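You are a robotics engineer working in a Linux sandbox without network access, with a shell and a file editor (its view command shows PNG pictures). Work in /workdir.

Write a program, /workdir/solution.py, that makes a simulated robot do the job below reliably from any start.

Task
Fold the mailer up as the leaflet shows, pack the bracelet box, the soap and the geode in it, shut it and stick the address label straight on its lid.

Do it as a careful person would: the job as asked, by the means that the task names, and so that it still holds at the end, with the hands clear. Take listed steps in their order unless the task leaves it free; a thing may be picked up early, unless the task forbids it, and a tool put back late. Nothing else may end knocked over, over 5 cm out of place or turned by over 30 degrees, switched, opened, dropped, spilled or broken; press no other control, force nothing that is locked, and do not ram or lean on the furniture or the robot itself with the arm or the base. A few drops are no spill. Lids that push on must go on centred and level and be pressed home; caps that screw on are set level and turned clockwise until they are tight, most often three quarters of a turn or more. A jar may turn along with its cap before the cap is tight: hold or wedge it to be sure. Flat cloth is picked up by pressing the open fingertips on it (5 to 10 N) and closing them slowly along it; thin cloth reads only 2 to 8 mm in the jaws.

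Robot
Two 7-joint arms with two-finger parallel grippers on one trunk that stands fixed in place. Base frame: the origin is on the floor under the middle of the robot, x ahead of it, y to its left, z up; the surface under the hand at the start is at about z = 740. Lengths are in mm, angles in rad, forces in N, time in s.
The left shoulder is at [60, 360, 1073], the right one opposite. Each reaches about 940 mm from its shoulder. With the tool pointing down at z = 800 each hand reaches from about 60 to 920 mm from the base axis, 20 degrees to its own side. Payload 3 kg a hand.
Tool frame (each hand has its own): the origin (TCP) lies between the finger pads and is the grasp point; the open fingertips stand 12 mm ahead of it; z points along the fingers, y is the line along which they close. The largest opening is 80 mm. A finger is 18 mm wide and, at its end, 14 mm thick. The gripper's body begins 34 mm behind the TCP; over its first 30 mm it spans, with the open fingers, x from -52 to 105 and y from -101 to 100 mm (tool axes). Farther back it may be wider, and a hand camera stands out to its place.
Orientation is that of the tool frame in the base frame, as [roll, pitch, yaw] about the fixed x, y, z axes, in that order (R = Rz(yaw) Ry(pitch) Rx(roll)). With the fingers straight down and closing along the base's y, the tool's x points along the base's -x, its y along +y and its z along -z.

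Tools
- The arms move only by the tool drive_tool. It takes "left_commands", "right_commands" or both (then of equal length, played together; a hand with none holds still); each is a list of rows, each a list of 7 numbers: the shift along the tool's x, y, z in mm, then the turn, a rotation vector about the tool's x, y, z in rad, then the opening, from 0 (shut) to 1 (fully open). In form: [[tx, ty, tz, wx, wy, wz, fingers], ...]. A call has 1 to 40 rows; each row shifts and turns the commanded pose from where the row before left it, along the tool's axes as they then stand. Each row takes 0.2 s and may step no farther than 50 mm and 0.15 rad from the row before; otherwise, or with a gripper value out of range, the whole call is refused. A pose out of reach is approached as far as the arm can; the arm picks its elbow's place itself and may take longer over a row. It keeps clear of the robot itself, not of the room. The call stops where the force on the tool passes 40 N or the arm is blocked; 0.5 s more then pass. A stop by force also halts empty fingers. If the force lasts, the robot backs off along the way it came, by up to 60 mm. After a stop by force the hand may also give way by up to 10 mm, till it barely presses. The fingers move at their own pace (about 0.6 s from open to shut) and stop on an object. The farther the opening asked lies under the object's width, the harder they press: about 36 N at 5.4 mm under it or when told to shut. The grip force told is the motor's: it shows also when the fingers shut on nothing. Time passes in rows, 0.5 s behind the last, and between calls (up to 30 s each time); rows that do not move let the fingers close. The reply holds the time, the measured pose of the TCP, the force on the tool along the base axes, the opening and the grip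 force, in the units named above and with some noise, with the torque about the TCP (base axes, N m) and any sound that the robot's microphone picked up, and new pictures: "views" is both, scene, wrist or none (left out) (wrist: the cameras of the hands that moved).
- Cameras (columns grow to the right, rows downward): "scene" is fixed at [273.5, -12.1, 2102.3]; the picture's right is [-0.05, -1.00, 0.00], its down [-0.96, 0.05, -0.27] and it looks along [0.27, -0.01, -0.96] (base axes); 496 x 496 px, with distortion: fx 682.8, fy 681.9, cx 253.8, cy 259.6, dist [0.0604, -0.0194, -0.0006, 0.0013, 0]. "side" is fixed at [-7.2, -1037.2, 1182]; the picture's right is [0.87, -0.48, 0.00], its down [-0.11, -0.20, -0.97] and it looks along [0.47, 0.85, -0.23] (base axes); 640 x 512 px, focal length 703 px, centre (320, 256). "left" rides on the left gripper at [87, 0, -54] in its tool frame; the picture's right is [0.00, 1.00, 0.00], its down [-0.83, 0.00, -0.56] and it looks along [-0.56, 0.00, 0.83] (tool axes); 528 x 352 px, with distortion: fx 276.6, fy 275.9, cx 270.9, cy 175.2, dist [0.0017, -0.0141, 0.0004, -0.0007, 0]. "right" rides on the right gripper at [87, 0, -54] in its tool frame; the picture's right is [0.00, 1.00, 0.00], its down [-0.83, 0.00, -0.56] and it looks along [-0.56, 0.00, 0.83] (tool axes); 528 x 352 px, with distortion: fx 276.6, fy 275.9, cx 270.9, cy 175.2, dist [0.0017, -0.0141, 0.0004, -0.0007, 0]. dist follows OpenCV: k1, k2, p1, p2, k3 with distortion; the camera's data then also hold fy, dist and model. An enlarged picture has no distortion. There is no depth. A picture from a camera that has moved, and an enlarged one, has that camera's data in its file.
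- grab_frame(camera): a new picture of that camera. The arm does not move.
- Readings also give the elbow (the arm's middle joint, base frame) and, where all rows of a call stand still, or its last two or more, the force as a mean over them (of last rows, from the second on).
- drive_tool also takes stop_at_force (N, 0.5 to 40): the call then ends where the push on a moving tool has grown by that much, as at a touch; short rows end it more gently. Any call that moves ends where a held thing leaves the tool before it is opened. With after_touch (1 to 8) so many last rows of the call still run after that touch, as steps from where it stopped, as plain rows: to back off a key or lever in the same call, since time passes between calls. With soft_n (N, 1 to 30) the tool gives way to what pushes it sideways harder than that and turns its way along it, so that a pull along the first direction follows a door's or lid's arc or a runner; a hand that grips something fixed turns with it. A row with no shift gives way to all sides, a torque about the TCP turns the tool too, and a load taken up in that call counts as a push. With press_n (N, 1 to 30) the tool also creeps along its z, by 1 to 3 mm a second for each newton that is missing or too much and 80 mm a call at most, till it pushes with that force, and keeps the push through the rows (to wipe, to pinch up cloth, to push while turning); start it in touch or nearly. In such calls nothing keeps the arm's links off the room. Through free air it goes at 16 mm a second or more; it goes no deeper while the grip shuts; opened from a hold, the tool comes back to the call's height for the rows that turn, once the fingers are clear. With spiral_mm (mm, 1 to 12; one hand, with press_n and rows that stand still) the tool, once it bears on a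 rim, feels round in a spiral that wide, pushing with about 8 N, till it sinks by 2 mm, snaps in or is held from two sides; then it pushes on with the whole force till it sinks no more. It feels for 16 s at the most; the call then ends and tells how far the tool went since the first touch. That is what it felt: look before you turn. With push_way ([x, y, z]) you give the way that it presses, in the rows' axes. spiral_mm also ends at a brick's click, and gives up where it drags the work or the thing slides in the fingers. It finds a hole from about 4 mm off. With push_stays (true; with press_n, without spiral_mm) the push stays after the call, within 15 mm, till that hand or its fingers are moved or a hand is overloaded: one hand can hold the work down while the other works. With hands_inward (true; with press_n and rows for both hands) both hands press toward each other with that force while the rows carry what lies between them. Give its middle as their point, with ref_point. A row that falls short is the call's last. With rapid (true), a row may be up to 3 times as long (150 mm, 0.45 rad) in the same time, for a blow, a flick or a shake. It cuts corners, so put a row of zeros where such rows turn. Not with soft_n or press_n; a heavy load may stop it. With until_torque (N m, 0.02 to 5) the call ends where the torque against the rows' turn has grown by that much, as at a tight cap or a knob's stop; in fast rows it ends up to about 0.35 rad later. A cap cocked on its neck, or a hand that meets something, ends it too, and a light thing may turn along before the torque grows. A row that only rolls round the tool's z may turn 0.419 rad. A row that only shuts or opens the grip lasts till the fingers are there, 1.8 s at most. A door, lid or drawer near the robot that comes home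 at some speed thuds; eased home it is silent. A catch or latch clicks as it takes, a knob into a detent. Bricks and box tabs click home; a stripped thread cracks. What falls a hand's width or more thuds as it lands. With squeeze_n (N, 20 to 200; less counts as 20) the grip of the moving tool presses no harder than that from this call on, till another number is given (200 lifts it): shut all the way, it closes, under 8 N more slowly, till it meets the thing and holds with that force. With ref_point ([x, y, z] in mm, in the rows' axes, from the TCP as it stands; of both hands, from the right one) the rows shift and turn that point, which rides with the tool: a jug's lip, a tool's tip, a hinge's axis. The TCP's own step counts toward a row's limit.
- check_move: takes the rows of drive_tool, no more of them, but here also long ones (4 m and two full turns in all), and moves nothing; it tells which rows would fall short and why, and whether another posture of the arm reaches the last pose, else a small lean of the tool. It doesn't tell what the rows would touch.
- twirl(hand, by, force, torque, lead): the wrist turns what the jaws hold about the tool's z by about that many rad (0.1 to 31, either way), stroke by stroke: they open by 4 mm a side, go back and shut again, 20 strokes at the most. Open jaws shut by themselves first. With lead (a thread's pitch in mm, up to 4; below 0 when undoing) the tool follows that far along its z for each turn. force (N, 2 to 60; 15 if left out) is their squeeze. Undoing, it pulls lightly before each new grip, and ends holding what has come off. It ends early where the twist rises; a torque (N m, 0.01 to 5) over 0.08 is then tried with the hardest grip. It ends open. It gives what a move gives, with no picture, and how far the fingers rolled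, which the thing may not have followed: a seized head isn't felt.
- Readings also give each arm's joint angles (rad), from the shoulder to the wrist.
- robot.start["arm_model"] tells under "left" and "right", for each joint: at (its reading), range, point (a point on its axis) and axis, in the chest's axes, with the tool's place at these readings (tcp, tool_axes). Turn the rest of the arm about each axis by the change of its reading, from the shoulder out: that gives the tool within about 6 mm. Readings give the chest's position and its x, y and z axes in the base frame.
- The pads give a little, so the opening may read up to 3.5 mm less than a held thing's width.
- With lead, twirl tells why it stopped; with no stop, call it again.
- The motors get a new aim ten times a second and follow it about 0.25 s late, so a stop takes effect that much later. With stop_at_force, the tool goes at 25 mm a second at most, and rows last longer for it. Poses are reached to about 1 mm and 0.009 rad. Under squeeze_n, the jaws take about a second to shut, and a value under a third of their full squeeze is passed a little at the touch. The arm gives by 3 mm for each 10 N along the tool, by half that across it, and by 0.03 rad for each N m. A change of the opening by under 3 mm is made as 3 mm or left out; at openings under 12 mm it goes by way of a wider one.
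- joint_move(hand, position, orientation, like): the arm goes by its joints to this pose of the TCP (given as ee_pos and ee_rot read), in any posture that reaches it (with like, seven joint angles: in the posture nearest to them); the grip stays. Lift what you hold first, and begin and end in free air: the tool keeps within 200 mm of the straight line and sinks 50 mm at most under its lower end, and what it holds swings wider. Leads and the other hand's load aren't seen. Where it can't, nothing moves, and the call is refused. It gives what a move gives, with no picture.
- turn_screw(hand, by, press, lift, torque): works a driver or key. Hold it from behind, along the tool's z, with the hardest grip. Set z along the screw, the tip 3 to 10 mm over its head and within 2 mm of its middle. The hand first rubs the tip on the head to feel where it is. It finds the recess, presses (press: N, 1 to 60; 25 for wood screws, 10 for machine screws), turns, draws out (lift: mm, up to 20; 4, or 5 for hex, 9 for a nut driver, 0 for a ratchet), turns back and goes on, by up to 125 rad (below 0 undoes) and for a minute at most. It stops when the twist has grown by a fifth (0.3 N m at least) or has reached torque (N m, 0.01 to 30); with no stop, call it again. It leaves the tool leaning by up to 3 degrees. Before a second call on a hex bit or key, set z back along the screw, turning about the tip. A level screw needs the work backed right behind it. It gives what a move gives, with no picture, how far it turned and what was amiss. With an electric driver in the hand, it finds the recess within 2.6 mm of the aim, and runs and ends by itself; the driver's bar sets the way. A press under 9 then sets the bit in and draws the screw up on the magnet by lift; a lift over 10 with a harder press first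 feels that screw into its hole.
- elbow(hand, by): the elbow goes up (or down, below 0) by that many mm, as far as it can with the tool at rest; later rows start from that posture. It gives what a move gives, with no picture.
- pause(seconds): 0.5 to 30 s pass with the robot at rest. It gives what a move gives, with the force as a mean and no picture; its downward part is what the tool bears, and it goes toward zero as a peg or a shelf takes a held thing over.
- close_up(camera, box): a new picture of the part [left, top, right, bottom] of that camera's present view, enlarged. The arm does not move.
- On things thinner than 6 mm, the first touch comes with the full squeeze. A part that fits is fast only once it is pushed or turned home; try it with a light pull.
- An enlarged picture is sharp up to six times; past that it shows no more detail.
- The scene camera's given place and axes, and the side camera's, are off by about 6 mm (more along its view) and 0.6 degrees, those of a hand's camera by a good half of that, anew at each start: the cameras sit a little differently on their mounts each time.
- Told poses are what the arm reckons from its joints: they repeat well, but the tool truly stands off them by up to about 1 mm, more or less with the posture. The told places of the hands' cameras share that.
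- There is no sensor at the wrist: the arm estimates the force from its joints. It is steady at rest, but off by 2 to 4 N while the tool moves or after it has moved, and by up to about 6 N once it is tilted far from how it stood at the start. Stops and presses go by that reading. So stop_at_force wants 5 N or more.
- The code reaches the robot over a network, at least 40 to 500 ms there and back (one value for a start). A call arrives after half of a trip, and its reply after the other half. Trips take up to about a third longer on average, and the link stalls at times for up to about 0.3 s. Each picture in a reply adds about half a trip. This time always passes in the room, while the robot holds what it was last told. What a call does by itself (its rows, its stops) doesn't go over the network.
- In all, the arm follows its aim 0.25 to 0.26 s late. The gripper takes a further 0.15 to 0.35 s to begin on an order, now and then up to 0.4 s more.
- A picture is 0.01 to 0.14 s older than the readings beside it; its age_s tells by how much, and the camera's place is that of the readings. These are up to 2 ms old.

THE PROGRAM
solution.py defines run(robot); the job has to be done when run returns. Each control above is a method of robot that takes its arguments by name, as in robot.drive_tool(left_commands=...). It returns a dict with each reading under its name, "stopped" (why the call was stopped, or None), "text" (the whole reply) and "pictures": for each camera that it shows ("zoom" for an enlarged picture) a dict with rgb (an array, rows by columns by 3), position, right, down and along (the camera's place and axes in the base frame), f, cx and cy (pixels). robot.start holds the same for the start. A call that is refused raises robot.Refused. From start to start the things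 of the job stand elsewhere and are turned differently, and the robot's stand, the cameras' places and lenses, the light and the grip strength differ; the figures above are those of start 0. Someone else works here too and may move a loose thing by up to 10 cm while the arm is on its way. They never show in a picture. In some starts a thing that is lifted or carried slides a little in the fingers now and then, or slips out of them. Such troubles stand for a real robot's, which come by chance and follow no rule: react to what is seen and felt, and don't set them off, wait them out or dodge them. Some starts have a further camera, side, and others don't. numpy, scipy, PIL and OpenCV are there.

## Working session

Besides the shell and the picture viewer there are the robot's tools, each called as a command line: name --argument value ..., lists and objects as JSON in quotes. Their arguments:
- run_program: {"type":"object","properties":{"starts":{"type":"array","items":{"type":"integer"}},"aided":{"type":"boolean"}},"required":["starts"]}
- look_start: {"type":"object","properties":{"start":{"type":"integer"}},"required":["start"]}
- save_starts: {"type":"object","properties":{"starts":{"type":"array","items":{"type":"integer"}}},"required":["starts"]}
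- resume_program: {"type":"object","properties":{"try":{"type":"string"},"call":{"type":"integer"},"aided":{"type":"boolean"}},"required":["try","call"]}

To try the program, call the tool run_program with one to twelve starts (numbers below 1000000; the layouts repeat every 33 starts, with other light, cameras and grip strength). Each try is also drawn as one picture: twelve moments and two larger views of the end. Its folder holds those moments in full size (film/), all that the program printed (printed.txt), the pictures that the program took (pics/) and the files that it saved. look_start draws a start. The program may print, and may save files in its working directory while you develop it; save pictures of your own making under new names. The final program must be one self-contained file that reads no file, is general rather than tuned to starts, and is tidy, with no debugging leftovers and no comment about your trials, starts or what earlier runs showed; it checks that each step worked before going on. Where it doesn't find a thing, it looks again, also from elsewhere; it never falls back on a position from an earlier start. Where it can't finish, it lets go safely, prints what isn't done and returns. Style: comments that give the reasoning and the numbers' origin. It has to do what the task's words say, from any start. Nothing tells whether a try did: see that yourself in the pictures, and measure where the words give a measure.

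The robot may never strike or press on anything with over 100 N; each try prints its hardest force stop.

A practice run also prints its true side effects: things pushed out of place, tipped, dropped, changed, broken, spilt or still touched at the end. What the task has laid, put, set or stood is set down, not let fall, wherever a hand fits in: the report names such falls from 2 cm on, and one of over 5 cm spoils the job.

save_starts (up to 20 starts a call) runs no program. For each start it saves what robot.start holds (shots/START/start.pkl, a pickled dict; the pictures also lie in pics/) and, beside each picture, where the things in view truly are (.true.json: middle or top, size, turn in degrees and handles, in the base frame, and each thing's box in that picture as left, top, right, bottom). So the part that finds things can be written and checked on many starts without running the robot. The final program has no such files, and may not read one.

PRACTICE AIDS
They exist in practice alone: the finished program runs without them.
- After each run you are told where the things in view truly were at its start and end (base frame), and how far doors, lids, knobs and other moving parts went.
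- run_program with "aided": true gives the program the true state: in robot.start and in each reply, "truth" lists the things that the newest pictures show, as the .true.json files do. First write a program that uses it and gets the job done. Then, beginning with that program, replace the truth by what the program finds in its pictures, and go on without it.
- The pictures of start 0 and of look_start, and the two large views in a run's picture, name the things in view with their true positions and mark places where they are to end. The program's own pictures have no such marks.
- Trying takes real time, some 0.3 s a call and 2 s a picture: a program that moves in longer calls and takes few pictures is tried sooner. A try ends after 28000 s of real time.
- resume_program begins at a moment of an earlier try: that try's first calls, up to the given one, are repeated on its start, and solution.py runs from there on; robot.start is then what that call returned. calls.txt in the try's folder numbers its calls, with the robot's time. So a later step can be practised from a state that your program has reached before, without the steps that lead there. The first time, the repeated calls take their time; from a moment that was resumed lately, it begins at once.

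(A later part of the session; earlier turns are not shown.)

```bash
                options.append((min(gap, 6) + spare / 10 - max(abs(wrap(camera - 180)) - 80, 0), P, GOODS[name][0] + spare))
        return max(options, key=lambda option: option[0])[1:]

    def in_box(self, good):
        u, v = (np.linalg.inv(self.frame()) @ good)[:2, 3]
        return self.angle('front') > 45 and abs(u) < 85 and abs(v) < 53

    def seek_good(self, name):
        for views in self.scan():
            if self.note_good(name, views):
                return
        raise Trouble(f'the {name} is not found')

    def take(self, name):
        """Picks a good up with the left hand, looking at it again from just above, as it may have been moved."""
        room, arms = self.room, self.arms
        if name not in room.goods:
            self.seek_good(name)
        for height in (100, 100, 130, 100, 160):
            thought = room.goods[name]
            grasp, opening = self.grasp_of(name, thought)
            arms.travel({'left': raised(grasp, height)}, {'left': 80.})
            good = measure_good(self.view('left'), name, thought[:2, 3])
            if good is None:
                self.seek_good(name)
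                continue
            room.goods[name] = good
            if np.linalg.norm(good[:2, 3] - thought[:2, 3]) < 15 and abs(wrap(bearing(good[:, 0]) - bearing(thought[:, 0]), -90, 180)) < 25:
                break
        else:
            raise Trouble(f'the {name} is not seen well enough to be taken')
        grasp, opening = self.grasp_of(name, good)
        del room.goods[name]
        arms.travel({'left': raised(grasp, 70 if self.in_box(good) else 35)}, {'left': opening})
        arms.move({'left': grasp}, 6)
        arms.grip('left', 0., squeeze_n=GOODS_GRIP)
        if abs(arms.opening('left') - GOODS[name][0]) > 8:
            arms.grip('left', opening)
            raise Trouble(f'the {name} is not in the jaws')
        arms.load['left'] = np.array([[x, 0, 5, 28] for x in (-1, 1)]) * [GOODS[name][1] / 2 - 22, 1, 1, 1]
        arms.move({'left': raised(grasp, 75 if self.in_box(good) else 50)})
        return np.linalg.inv(grasp) @ good

    def put(self, name, place, over):
        """Sets the held good down from `over` above the place and opens the jaws just enough."""
        arms = self.arms
        arms.travel({'left': raised(place, over)})
        if arms.opening('left') < GOODS[name][0] - 8:
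            raise Trouble(f'the {name} slipped out of the fingers')
        arms.move({'left': raised(place, 8)})
        arms.move({'left': place}, 3)
        arms.load['left'] = None
        arms.grip('left', arms.opening('left') + 9)
        arms.move({'left': raised(place, over)})

    def park(self, name, in_use):
        self.room.goods.get(name) is not None or self.seek_good(name)
        spot = parking_place(self.room, name, in_use)
        held = self.take(name)
        # Set down with the short side across the table, the way in which it is easiest to take again.
        place = min((flat(*spot, yaw) for yaw in (90, -90)), key=lambda frame: (frame @ np.linalg.inv(held))[0, 0])
        self.put(name, raised(place @ np.linalg.inv(held), 1), 50)
        self.room.goods[name] = place

    def clear_ground(self, attempt):
        """Moves the goods that lie on the blank, in the way of the folding or at the end of the arm's reach."""
        room = self.room
        in_use = ground_in_use(room, plan_slides(room, room.mailer, self.walls_at, False), self.walls_at, self.box_at)
        for name in sorted(GOODS, key=lambda name: -room.goods[name][1, 3] if name in room.goods else -1e4):
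            if name in room.goods:
                place = room.goods[name][:2, 3]
                cell = tuple(np.rint((place - room.GRID[0, 0, :2]) / room.CELL).astype(int))
                if in_use[cell] > np.hypot(*GOODS[name][:2]) / 2 + 12 and np.linalg.norm(place - SHOULDER['left']) < 765:
                    continue
            self.park(name, in_use)
        self.look()
        return True

    def pack(self, name, u, floor):
        room, arms = self.room, self.arms
        self.stand_by(['right'])
        self.take(name)
        # Lower than 17.5 mm the hand's body would come down on the walls.
        place = self.frame() @ tip([u, 2, max(17.5, floor + 9.5)], down(-90))
        self.put(name, place, 85)
        arms.travel({'left': raised(place, 170)}, {'left': 80.})
        good = measure_good(self.view('left'), name, place[:2, 3], TABLE + floor)
        if good is None:
            raise Trouble(f'the {name} is not seen in the box')
        if np.linalg.norm(good[:2, 3] - place[:2, 3]) > 14:
            room.goods[name] = good
            return False
        return True

    # ------------------------------------------------------------ the flat blank

    def slide_blank(self, attempt):
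        """Slides the blank between the two hands until its lid lies to the left.

        Only so can the arms reach under the front wall and the lid, each from its own side."""
        room, arms = self.room, self.arms
        for _ in range(5):
            off = [room.mailer[key] - self.walls_at[key] for key in ('x', 'y', 'yaw')]
            if np.hypot(*off[:2]) < 10 and abs(wrap(off[2])) < 4:
                return True
            sector, pair, stop = plan_slides(room, room.mailer, self.walls_at)[0]
            M = self.frame()
            apart = {hand: M @ P for hand, P in squeezing(pair, sector, -9).items()}
            arms.travel({hand: raised(P, 28) for hand, P in apart.items()}, dict.fromkeys(HANDS, 0.))
            higher = arms.feel({hand: P for hand, P in apart.items() if P[0, 3] > room.edge + 5})
            if max(higher.values(), default=0) > 2.2:
                raise Trouble('a finger came down on the card')

            def squeeze(frames, push, z=.7):
                return {hand: [raised(frame @ P, z + higher.get(hand, .5)) for frame in frames]
                        for hand, P in squeezing(pair, sector, push).items()}
            arms.move(squeeze([M], -9))
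            arms.move(squeeze([M], 2.5), 3)                 # about 4 N from each side
            frames = between(room.mailer, stop, int(abs(wrap(stop['yaw'] - room.mailer['yaw'])) / 3) + 2)
            self.expect(stop)
            arms.move(squeeze(frames, 2.5), 12)
            arms.move(squeeze(frames[-1:], -7), 4)
            arms.move(squeeze(frames[-1:], -7, 28))
            self.look()
        return False

    # ------------------------------------------------------------ front and back wall

    def hold(self, hand, place, depth, opening=80.):
        """Presses the mailer on the table with about 2.3 N for each mm of depth."""
        self.arms.travel({hand: raised(place, 28)}, {hand: opening})
        self.arms.land({hand: place}, depth)

    def let_go(self, hand):
        self.arms.move({hand: raised(self.arms.aim[hand], 12)}, 4)
        self.arms.move({hand: raised(self.arms.aim[hand], 26)})

    def lift_edge(self, hand, crease, way, length, opening, attempt):
        """No finger gets under flat card. So one presses on the cut edge and carries it up by friction,
        along the panel's own arc, to 46 degrees. The panel then stays some 20 degrees up."""
        arms, M = self.arms, self.frame()

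        def at(angle, push):
            return M @ at_edge(crease, way, length, angle, push, opening)
        arms.travel({hand: raised(at(0, -7), 28)}, {hand: opening})
        M = raised(M, arms.feel({hand: raised(at(0, -7), -.6)})[hand] - .2)
        arms.move({hand: at(0, -7)})
        outward = way * M[:3, 1]
        for push in (3, 4.5, 6):
            arms.move({hand: at(0, push)}, 1.5)
            if arms.give(hand) @ outward > 1.5:
                break
        M = moved(M, outward * (arms.give(hand) @ outward - push))      # the edge is where the finger stopped
        push = 2.6 + .8 * attempt
        arms.move({hand: [at(angle, push) for angle in (0, 3, 7, 12, 18, 24, 30, 36, 41, 46 + 2 * attempt)]})
        arms.pause(2)
        arms.move({hand: [at(38, push), at(30, push), at(28, -10), raised(at(28, -14), 20)]})

    def fold_front(self, attempt):
        arms, M = self.arms, self.frame()
        self.hold('left', M @ holding(30, 1, 20), 11)
        if self.angle('front') < 14:
            self.lift_edge('right', -54, -1, WALL_LENGTH, 0., attempt)
            self.expect({'front': 20.})
            self.look(['right'], held=True)
        if self.angle('front') >= 14:
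            first = max(17., self.angle('front') - 10)
            arms.travel({'right': raised(M @ under_front(first, 26, 8, 74), 15)}, {'right': 80.})
            arms.move({'right': M @ under_front(first, 26, 8, 72)}, 5)
            self.expect({'front': 82.})
            arms.move({'right': [M @ under_front(angle, ramp(angle, 20, 26, 60, 35), ramp(angle, 20, 8, 140, 12))
                                 for angle in np.linspace(first + 3, 141, 17)]})
            arms.pause(5)
            arms.move({'right': [M @ under_front(angle, 35, 10) for angle in (130, 115, 100, 85, 70)] + [M @ under_front(62, 35, 0, 80)]})
        self.let_go('left')
        self.look()
        return self.angle('front') > 72

    def curl_tuck(self, attempt):
        """Raises the far end of the lid so that fingers get under it on their way to the back wall."""
        self.hold('right', self.frame() @ holding(145, -1, 22), 11)
        self.lift_edge('left', 215.5, 1, TUCK_LENGTH, 80., attempt)
        self.expect({'tuck': 23.})
        self.let_go('right')
        self.look()
        return self.angle('tuck') > 16

    def fold_back(self, attempt):
        """Lifts the lid until the back wall's crease has taken a set, then pushes on the back wall itself.

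        A finger that slides across a crease catches in it, so it lets go and starts again in between."""
        arms, M = self.arms, self.frame()

        def push(*points):
            arms.move({'left': [M @ under_back(*point) for point in points]}, 12)
        self.hold('right', M @ holding(-28, -1, 18), 12)
        if self.angle('back') < 28:
            arms.travel({'left': M @ underneath(287, 32, 1, 24)}, {'left': 80.})
            arms.move({'left': [M @ underneath(v, z, 1, 24) for v, z in ((276, 20), (273, 10), (260, 10))]}, 6)
            self.expect({'back': 35., 'lid': 0., 'tuck': 22.})
            push((5, 205), (8, 202), (12, 198), (18, 195), (24, 192), (30, 189), (38, 186), (46, 184), (54, 183),
                 *((angle, 182) for angle in (62, 70, 78, 86, 94, 80, 65, 50, 38, 30)))
        else:
            arms.travel({'left': M @ under_back(24, 250)}, {'left': 80.})
        self.expect({'back': 74., 'lid': -22., 'tuck': 22.})
        push(*((angle, 125) for angle in (28, 36, 44, 52, 60, 68, 76, 82)), (84, 100, 45), (84, 72, 45), (92, 62, 45),
             (100, 54, 45), (108, 52, 45), (116, 51, 45), (124, 50, 45), (131, 49, 42), (137, 48, 40), (142, 47, 38))
        arms.pause(5)
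        push(*((angle, 50, 42) for angle in (130, 115, 100, 85, 70)), (50, 70, 42), (30, 125), (22, 230))
        self.let_go('right')
        self.look()
        return self.angle('back') > 62 and self.angle('front') > 70

    def turn_box(self, attempt):
        """Takes the front wall as a handle and turns the lid away from the robot."""
        room, arms = self.room, self.arms
        handle = tip([25, -54 - 36 * cos(self.angle('front')), 36], down(180))
        arms.travel({'right': raised(self.frame() @ handle, 50)}, {'right': 36.})
        arms.move({'right': self.frame() @ handle}, 8)
        arms.grip('right', 0., squeeze_n=30)
        if arms.opening('right') < 1:
            raise Trouble('the front wall is not in the jaws')
        start, goal = room.mailer, self.box_at
        self.expect(goal)
        turns = np.linspace(start['yaw'], start['yaw'] + wrap(goal['yaw'] - start['yaw']), 30)
        arms.move({'right': [flat(goal['x'], goal['y'], yaw) @ handle for yaw in turns]}, 12)
        arms.grip('right', 32.)
        arms.move({'right': raised(arms.aim['right'], 50)})
        self.look()
        return self.in_place()

    def in_place(self):
        off = [self.room.mailer[key] - self.box_at[key] for key in ('x', 'y', 'yaw')]
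        return np.hypot(*off[:2]) < 18 and abs(wrap(off[2])) < 8

    # ------------------------------------------------------------ ears and side walls

    def fold_ears(self, s):
        arms, M, hand = self.arms, self.frame(), HAND_ON[s]
        ears = {t: SIDE[s] + name for t, name in ((1, 'back ear'), (-1, 'front ear'))}
        self.hold(opposite(hand), M @ tip([-s * 178, 0, CARD], down(90 + 90 * s)), 10, 70.)
        for t, name in ears.items():
            if self.angle(name) > 68:
                continue
            first = max(0., self.angle(name) - 15)
            start = M @ at_ear(s, t, first, 16 if t > 0 else 8)
            arms.travel({hand: moved(start, s * 25 * M[:3, 0]) if t > 0 else raised(start, 40)}, {hand: 0.})
            arms.move({hand: start})
            self.expect({name: 82. if t > 0 else 90.})
            arms.move({hand: [M @ at_ear(s, t, angle) for angle in np.linspace(first, 140, 11)]})
            arms.pause(5)
            arms.move({hand: [M @ at_ear(s, t, angle) for angle in (125, 110, 95, 80, 65)]})
            arms.move({hand: moved(arms.aim[hand], s * 40 * M[:3, 0] + [0, 0, 60])})
        self.let_go(opposite(hand))
        self.look()
        return all(self.angle(name) > 68 for name in ears.values())

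    def raise_flaps(self, attempt):
        """Lifts both side flaps by their tips at once, so that the two pushes cancel.

        The first lift only curls the tips up; the second takes them with the fingers' flat sides."""
        arms, M = self.arms, self.frame()
        shift = dict.fromkeys(HANDS, np.zeros(3))

        def both(points, step=10.):
            arms.move({HAND_ON[s]: [moved(M @ beside_flap(s, *point), shift[HAND_ON[s]]) for point in points] for s in SIDE}, step)

        def by_edge(angle, push):
            return 93 + (120.2 - push) * cos(angle) + .9 * sin(angle), 1.5 + (120.2 - push) * sin(angle) - .9 * cos(angle)

        def by_side(angle):
            return (93 + ramp(angle, 2, 118, 15, 116.5, 40, 117, 90, 118) * cos(angle) + 1.5 * sin(angle),
                    118 * sin(angle) - ramp(angle, 2, 3.5, 40, 4, 70, 4.5))
        arms.travel({HAND_ON[s]: M @ beside_flap(s, 222, 28) for s in SIDE}, dict.fromkeys(HANDS, 80.))
        higher = arms.feel({HAND_ON[s]: M @ beside_flap(s, 222, 0) for s in SIDE})
        shift = {hand: np.array([0, 0, higher[hand] - .2]) for hand in HANDS}
        both([by_edge(0, -8)])
        both([by_edge(0, 3)], 2)
        for s in SIDE:                  # the tips are where the fingers stopped
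            give = arms.give(HAND_ON[s]) @ M[:3, 0] * s
            shift[HAND_ON[s]] += s * M[:3, 0] * np.clip(give - 3 - .5 * attempt, -2.5, 1.5)
        self.expect({SIDE[s] + name: angle for s in SIDE for name, angle in (('outer', 33.), ('top', 10.), ('inner', 4.))})
        both([by_edge(angle, 3) for angle in (0, 2, 5, 9, 14, 19)])
        arms.pause(1)
        both([by_edge(14, 3), by_edge(9, 3), by_edge(6, -8), (222, 8)])
        both([(222, .6)], 1.5)
        both([(211, .6)], 2)
        both([by_side(angle) for angle in (4, 7, 11, 15, 20, 25, 30, 36, 42, 48, 54, 61, 68, 75)], 15)
        arms.pause(3)
        both([by_side(angle) for angle in (65, 55, 45, 38)] + [(215, 62), (230, 80)], 15)
        self.look()
        return all(self.flap_height(s) > 50 for s in SIDE)

    def flap_height(self, s):
        return past_flap_tip(*(self.angle(SIDE[s] + name) for name in ('outer', 'top', 'inner')), 0, 0)[1]

    def roll_side(self, s, first):
        """Stands a side wall up, rolls its inner wall over the ears and presses the tabs into their slots.

        The wall's top only passes the ears while front and back wall stand square. The other hand sees to that:
        it holds the front wall and, on the first side, then props the lid."""
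        arms, M, hand = self.arms, self.frame(), HAND_ON[s]
        other, v = opposite(hand), -14

        def flap(*folds, lean=20):
            return M @ beside_flap(s, *past_flap_tip(*folds, lean), lean, v=v)

        def astride(u, z):
            return M @ tip([s * u, v, z], down(-90))

        def prop(angle, u=55., radius=130.):
            return M @ tip([-s * u, *(LID_CREASE + radius * unit(angle))], down(90 + 90 * s, 90 + 90 * s, 55))
        handle = M @ tip([-s * 70, -54, 36], down(90 + 90 * s))
        arms.travel({other: raised(handle, 50), hand: M @ beside_flap(s, 225, 55, 15, v=v)}, {other: 50., hand: 80.})
        arms.move({other: handle})
        arms.grip(other, 0., squeeze_n=60)
        if arms.opening(other) < 1:
            raise Trouble('the front wall is not in the jaws')
        arms.move({other: raised(handle, -3)}, 2)
        folds = [self.angle(SIDE[s] + name) for name in ('outer', 'top', 'inner')]
        entry = flap(folds[0] - 6, *folds[1:], 18, lean=15)
        arms.move({hand: [moved(entry, s * 22 * M[:3, 0]), entry]})
        self.expect({SIDE[s] + 'outer': 90., SIDE[s] + 'top': 50., SIDE[s] + 'inner': 16.})
        arms.move({hand: [flap(*point) for point in (
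            (35, 10, 4, 18), (45, 13, 5, 18), (53, 16, 6, 18), (60, 18, 6, 18), (68, 20, 7, 17), (75, 22, 7, 17), (83, 24, 8, 16),
            (90, 26, 8, 16), (91, 33, 10, 15), (91, 42, 13, 15), (91, 47, 15, 14), (91, 52, 16, 14)) if point[0] > folds[0]]}, 12)
        if first:
            arms.move({other: raised(handle, -1)}, jaws={other: 40.})
            arms.move({other: raised(handle, 50)})
            arms.travel({other: prop(20, 170, 140)}, {other: 0.})
            arms.move({other: [prop(20, 55, 140)] + [prop(angle, 55, ramp(angle, 30, 140, 80, 130)) for angle in range(30, 79, 6)]}, 12)
        arms.move({hand: flap(91, 53, 20, 14)})
        # As the jaws narrow, the outer finger comes in beside the wall and the inner one folds the flap down.
        for opening in (60., 48., 38.):
            arms.move({hand: M @ beside_flap(s, 48, 70, 24, opening, v)}, 5, {hand: opening})
        arms.move({hand: [M @ beside_flap(s, u, z, lean, 38, v) for u, z, lean in ((45, 55, 12), (44, 40, 0), (44, 20, 0))]}, 4)
        arms.move({hand: astride(83, 20)}, 2, {hand: 26.})
        arms.move({hand: astride(87, 20)}, 2, {hand: 17.})
        arms.move({hand: astride(89.5, 20)}, 2, {hand: 0.}, squeeze_n=40)
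        closed = arms.opening(hand) < 13        # outer wall, ear and inner wall are 10 mm together
        self.expect({SIDE[s] + 'top': 85., SIDE[s] + 'inner': 95., 'front': 89., 'back': 89.})
        if first:
            arms.move({other: [prop(58), prop(58, 170)]}, 12)
        arms.grip(hand, 30.)
        arms.move({hand: astride(89.5, 85)})
        if closed:
            self.press_side(s)
        if not first:
            arms.move({other: raised(handle, -1)}, jaws={other: 40.})
            arms.move({other: raised(handle, 50)})
        self.look()
        return closed and self.side_stands(s)

    def side_stands(self, s):
        return self.angle(SIDE[s] + 'outer') > 83 and self.angle(SIDE[s] + 'top') + self.angle(SIDE[s] + 'inner') > 150

    def press_side(self, s):
        """Presses a wall's top with about 25 N. It is home where the fingers sink to the wall's height."""
        arms, hand = self.arms, HAND_ON[s]
        top = self.frame() @ tip([s * 88, 0, 62], down(-90, -90, 8))
        arms.travel({hand: raised(top, 25)}, {hand: 0.})
        arms.land({hand: top}, 12)
        home = arms.pose(hand)[2, 3] - top[2, 3] < 1.5
        self.let_go(hand)
        return home

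    def seat_sides(self, attempt):
        home = [self.press_side(s) for s in SIDE]
        self.room.mailer.update({SIDE[s] + name: angle for s in SIDE for name, angle in (
            ('outer', 90.), ('top', 93.), ('inner', 87.), ('front ear', 90.), ('back ear', 90.))}, front=90., back=90.)
        self.loose = {'lid', 'tuck'}
        self.look()
        return all(home)

    # ------------------------------------------------------------ the lid

    def fold_tuck(self, attempt):
        """Presses the tuck flap's edge toward the lid's crease. The push goes down into the box, so it needs no holding."""
        arms, M = self.arms, self.frame()
        chord = LID_LENGTH * unit(0) + TUCK_LENGTH * unit(self.angle('tuck'))
        length, slope = np.linalg.norm(chord), 90 + self.angle('lid') + bearing(chord)

        def at(angle, distance):
            return M @ tip([0, *(LID_CREASE + distance * unit(angle))], down(0))
        arms.travel({'right': at(slope, length + 25)}, {'right': 0.})
        arms.move({'right': at(slope, length + 4)}, 8)
        arms.move({'right': at(slope, length - 4)}, 2)
        self.expect({'tuck': 91., 'lid': -22.})
        arms.move({'right': [at(ramp(distance, 100, 92, length, slope), distance) for distance in np.linspace(length - 4, 75, 20)]}, 4)
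        arms.pause(5)
        arms.move({'right': at(92, 150)})
        self.look()
        return self.angle('tuck') > 80

    def fold_wing(self, s):
        """One hand stands the lid upright and presses on its top edge, the other sweeps the wing in."""
        arms, M, hand = self.arms, self.frame(), HAND_ON[s]
        other, name, slope = opposite(hand), SIDE[s] + 'wing', 90 + self.angle('lid')

        def on_nose(angle, dz):
            return raised(M @ tip([0, *(LID_CREASE + 105.5 * unit(angle))], down(-90)), dz)
        self.hold(other, on_nose(slope, 0), 2)
        arms.move({other: [on_nose(angle, -3) for angle in np.linspace(slope, 88, 5)]}, 8)
        arms.move({other: on_nose(88, -9)}, 2)
        self.expect({'lid': -2.})
        first = max(0., self.angle(name) - 15)
        arms.travel({hand: moved(M @ at_wing(s, first, 15), s * 40 * M[:3, 0])}, {hand: 0.})
        self.expect({name: 89.})
        arms.move({hand: [M @ at_wing(s, first, 15)] + [M @ at_wing(s, angle) for angle in np.linspace(first, 153, 13)]})
        arms.pause(5)
        arms.move({hand: [M @ at_wing(s, angle) for angle in (140, 120, 100, 80)] + [moved(M @ at_wing(s, 80), s * 50 * M[:3, 0])]}, 12)
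        self.let_go(other)
        self.expect({'lid': -13.})
        self.look()
        return self.angle(name) > 80

    def lower_lid(self, attempt):
        """Draws the lid forward with a fingertip pressed on its top edge: a level push would slide the box."""
        arms, M, rise = self.arms, self.frame(), 90 - self.angle('lid')

        def on_nose(angle, gap):        # with the rear one of the open fingers
            return M @ tip([0, *(LID_CREASE + (105.5 + gap) * unit(180 - angle) - [47, 0])], down(0))
        arms.travel({'right': raised(on_nose(rise, 0), 28)}, {'right': 80.})
        arms.land({'right': on_nose(rise, 0)}, 3)
        self.expect({'lid': 30.})
        arms.move({'right': [on_nose(angle, ramp(angle, 54, -1, 75, -3)) for angle in np.linspace(rise, 35, 11)]}, 8)
        arms.pause(4)
        arms.move({'right': [on_nose(angle, -1) for angle in (42, 50, 58, 66)] + [on_nose(70, 10), raised(on_nose(70, 10), 20)]}, 8)
        self.look()
        return self.angle('lid') > 15

    def shut_lid(self, attempt):
        """With one finger on the lid and one on the tuck flap, bends the flap in so that it passes the front wall."""
        arms, M = self.arms, self.frame()
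        rise, tuck = 94 - self.angle('lid'), self.angle('tuck')
        if rise > 20:
            start = M @ astride_nose(max(rise, 48), tuck, 45)[0]
            arms.travel({'right': start @ pose([0, 0, -45])}, {'right': 45.})
            arms.move({'right': start})
            self.expect({'lid': 90., 'tuck': 90.})
            arms.move({'right': [M @ astride_nose(angle, tuck, 45)[0] for angle in np.linspace(max(rise, 48), 46, 4)]}, 6)
            for rises, tuck in (((42,), 100), ((37, 32, 27, 22, 17), 115)):
                opening = astride_nose(30, tuck)[1]
                arms.move({'right': [M @ astride_nose(angle, tuck)[0] for angle in rises]}, 3, {'right': opening})
            lean = np.degrees(np.arccos(-arms.aim['right'][2, 2]))
            arms.move({'right': [M @ astride_nose(angle, tuck, opening, tilt)[0]
                                 for angle, tilt in ((15, .7 * lean), (13, .3 * lean), (11, 0), (8, -8))]}, 3)
            arms.move({'right': M @ astride_nose(-6, tuck, opening, -8)[0]}, 2)
        else:
            self.expect({'lid': 90.})
            self.hold('right', M @ tip([0, -25, LID_TOP], down(0)), 6, 0.)
        arms.pause(5)
        self.let_go('right')
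        self.look()
        return self.is_shut()

    def is_shut(self):
        return self.angle('lid') > 86 and min(self.angle(name) for name in ('tuck', 'left wing', 'right wing')) > 80

    # ------------------------------------------------------------ the label

    def seek_label(self):
        room = self.room
        for turn, elevation, distance in ((200, 68, 240), (240, 62, 300), (170, 70, 380)):
            self.arms.travel({'right': camera_pose('right', room.label[:3, 3], bearing(room.label[:, 0]) + turn, elevation, distance)}, {'right': 80.})
            view = self.view('right')
            label = find_label(view)
            if label is not None:
                finer = find_label(view, label[:2, 3], 80)
                return label if finer is None else finer
        return None

    def peel_label(self, attempt):
        """Pinches the corner that stands out of the feeder, from the right, and peels the label up."""
        room, arms = self.room, self.arms
        label = self.seek_label()
        if label is None:
            raise Trouble('the label is not seen on the feeder')
        room.label = label

        def at(y, z):       # 19 mm before the feeder the lower finger clears the peel bar; leant 52 the hand clears the table
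            return label @ tip([-19, y, z], down(180, -90, 52))
        arms.travel({'right': at(-85, 14)}, {'right': 24.})
        arms.move({'right': [at(-62, 5), at(-28, 3)]}, 6)
        arms.move({'right': at(-29, 7)}, 2, {'right': 14.})
        arms.move({'right': at(-30, 10)}, 2, {'right': 0.}, squeeze_n=20)
        arms.move({'right': [at(-34, 18), at(-38, 30)]}, 3)
        arms.move({'right': [at(-44, 45), at(-50, 60), at(-55, 80), at(-60, 110)]}, 5)
        arms.load['right'] = np.array([[-19, 0, 35, 28], [-19, 0, 68, 30]], float)
        if find_label(self.view('scene', label[:3, 3]), label[:2, 3], 80) is None:
            return True
        arms.load['right'] = None
        return False

    def on_lid(self, hand, u, v=LABEL_PLACE[1]):
        """The edge of closed fingertips on the shut lid, each hand leant to its own side."""
        side = 180 if hand == 'left' else 0
        return self.frame() @ tip([u, v, LID_TOP], down(side, side, 45 if hand == 'left' else 25), x=8)

    def lay_label(self, attempt):
        """The glue would pull the lid up and drag the box, so the left hand holds the lid and then the label."""
        arms, M = self.arms, self.frame()
        self.hold('left', self.on_lid('left', -72), 5, 0.)
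        arms.travel({'right': raised(M @ laying_label(52), 28)})
        arms.move({'right': M @ laying_label(52)}, 6)
        arms.load['right'] = None
        arms.move({'right': [M @ laying_label(height) for height in (47, 42, 36, 30, 24, 18)]}, 2.5)
        pin = self.on_lid('left', LABEL_PLACE[0] - 32)
        arms.move({'left': [raised(self.on_lid('left', -72), 12), raised(pin, 12)]}, 8)
        arms.land({'left': pin}, 5)
        arms.move({'right': M @ laying_label(20)}, 2, {'right': 13.})
        arms.move({'right': M @ laying_label(20, 30)}, 1.5)
        arms.move({'right': M @ laying_label(55, 60)})
        self.let_go('left')
        return True

    def smooth_label(self, attempt):
        """Wipes the label down from its fixed end, in lanes as wide as the closed fingers."""
        arms = self.arms
        self.look()
        self.hold('left', self.on_lid('left', -72), 8, 0.)
        for v in LABEL_PLACE[1] + np.array([0, -13, 13]):
            start, end = (self.on_lid('right', LABEL_PLACE[0] + u, v) for u in (-41, 47))
            arms.travel({'right': raised(start, 15)}, {'right': 0.})
            higher = arms.feel({'right': start})['right']
            arms.move({'right': raised(end, higher - 2.5)}, 5)
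            arms.move({'right': raised(end, 15)}, 5)
        self.let_go('left')
        views = self.look()
        points = plane(self.frame()[:2, 3], 90, .5, TABLE + LID_TOP)
        for view in views:
            for _, yaw, _, _ in white_patches(view, points, 1.):
                return self.is_shut() and abs(wrap(yaw + 90 - self.room.mailer['yaw'], -90, 180)) < 5
        return False

    # ------------------------------------------------------------ the order of the steps

    def steps(self):
        """What is to be done, how, and in how many tries at most."""
        return [
            ('find the things', self.survey, 3),
            ('clear the ground', self.clear_ground, 5),
            ('slide the blank into place', self.slide_blank, 4),
            ('fold the front wall', self.fold_front, 4),
            ('raise the end of the lid', self.curl_tuck, 4),
            ('fold the back wall', self.fold_back, 3),
            ('turn the box', self.turn_box, 3),
            ('fold the right ears', lambda attempt: self.fold_ears(1), 3),
            ('fold the left ears', lambda attempt: self.fold_ears(-1), 3),
            ('raise the side flaps', self.raise_flaps, 4),
            ('roll the right wall', lambda attempt: self.roll_side(1, True), 3),
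            ('roll the left wall', lambda attempt: self.roll_side(-1, False), 3),
            ('press the side walls home', self.seat_sides, 2),
            *((f'pack the {name}', lambda attempt, item=(name, u, floor): self.pack(*item), 5) for name, u, floor in PACKING),
            ('fold the tuck flap', self.fold_tuck, 4),
            ('fold the left wing', lambda attempt: self.fold_wing(-1), 3),
            ('fold the right wing', lambda attempt: self.fold_wing(1), 3),
            ('lower the lid', self.lower_lid, 3),
            ('shut the lid', self.shut_lid, 3),
            ('peel the label off', self.peel_label, 3),
            ('lay the label on the lid', self.lay_label, 2),
            ('smooth the label down', self.smooth_label, 2)]

    def recover(self):
        arms = self.arms
        if arms.load['left'] is not None and arms.opening('left') < 20:
            arms.load['left'] = None
        arms.withdraw()
        if self.room.edge is not None:
            self.look()

    def attempt(self, what, step, tries):
        for attempt in range(tries):
            try:
                if step(attempt):
                    return True
                print(f'{what}: not right yet')
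            except Trouble as trouble:
                print(f'{what}: {trouble}')
                try:
                    self.recover()
                except Trouble as further:
                    print(f'{what}: {further}')
        return False


E
cat > f_run.py <<'E'
def run(robot):
    job = Job(robot)
    steps = job.steps()
    for index, (what, step, tries) in enumerate(steps):
        if not job.attempt(what, step, tries):
            job.arms.withdraw()
            print('Not done:', ', '.join(what for what, _, _ in steps[index:]))
            return
    print('Done: the mailer is folded, packed, shut and labelled.')
E
cd ..; cat > /tmp/a.py <<'E'
exec(open('/workdir/dev/tv.py').read())
ims=[]
for s in range(20):
    V,d,st=shot(s); t=time.time(); room=Room(); room.mailer=fit_edges(V,find_blank(V),{'x':20,'y':20,'yaw':5},[v.camera for v in V])[0]
    for n in GOODS: room.goods[n]=flat(*d[n]['centre'][:2],d[n]['yaw'])
    l=d['address label']; room.label=flat(*l['centre'][:2],l['yaw']+90,815.)
    room.chart(V)
    im=np.where(room.clutter[...,None]>0,np.uint8(200),np.uint8(60)).repeat(3,2); im[int((room.edge-room.GRID[0,0,0])/5)]=(255,0,0)
    ims.append(im[60:260][::-1,::-1]); print(s,room.edge,end='; ')
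Image.fromarray(np.vstack([np.hstack(ims[i:i+5]) for i in range(0,20,5)])).save('/tmp/m.png')
E
python3 /tmp/a.py
```

```text
0 450.0; 1 440.0; 2 490.0; 3 400.0; 4 255.0; 5 345.0; 6 395.0; 7 310.0; 8 450.0; 9 395.0; 10 450.0; 11 270.0; 12 340.0; 13 485.0; 14 345.0; 15 345.0; 16 445.0; 17 490.0; 18 395.0; 19 400.0; 
```

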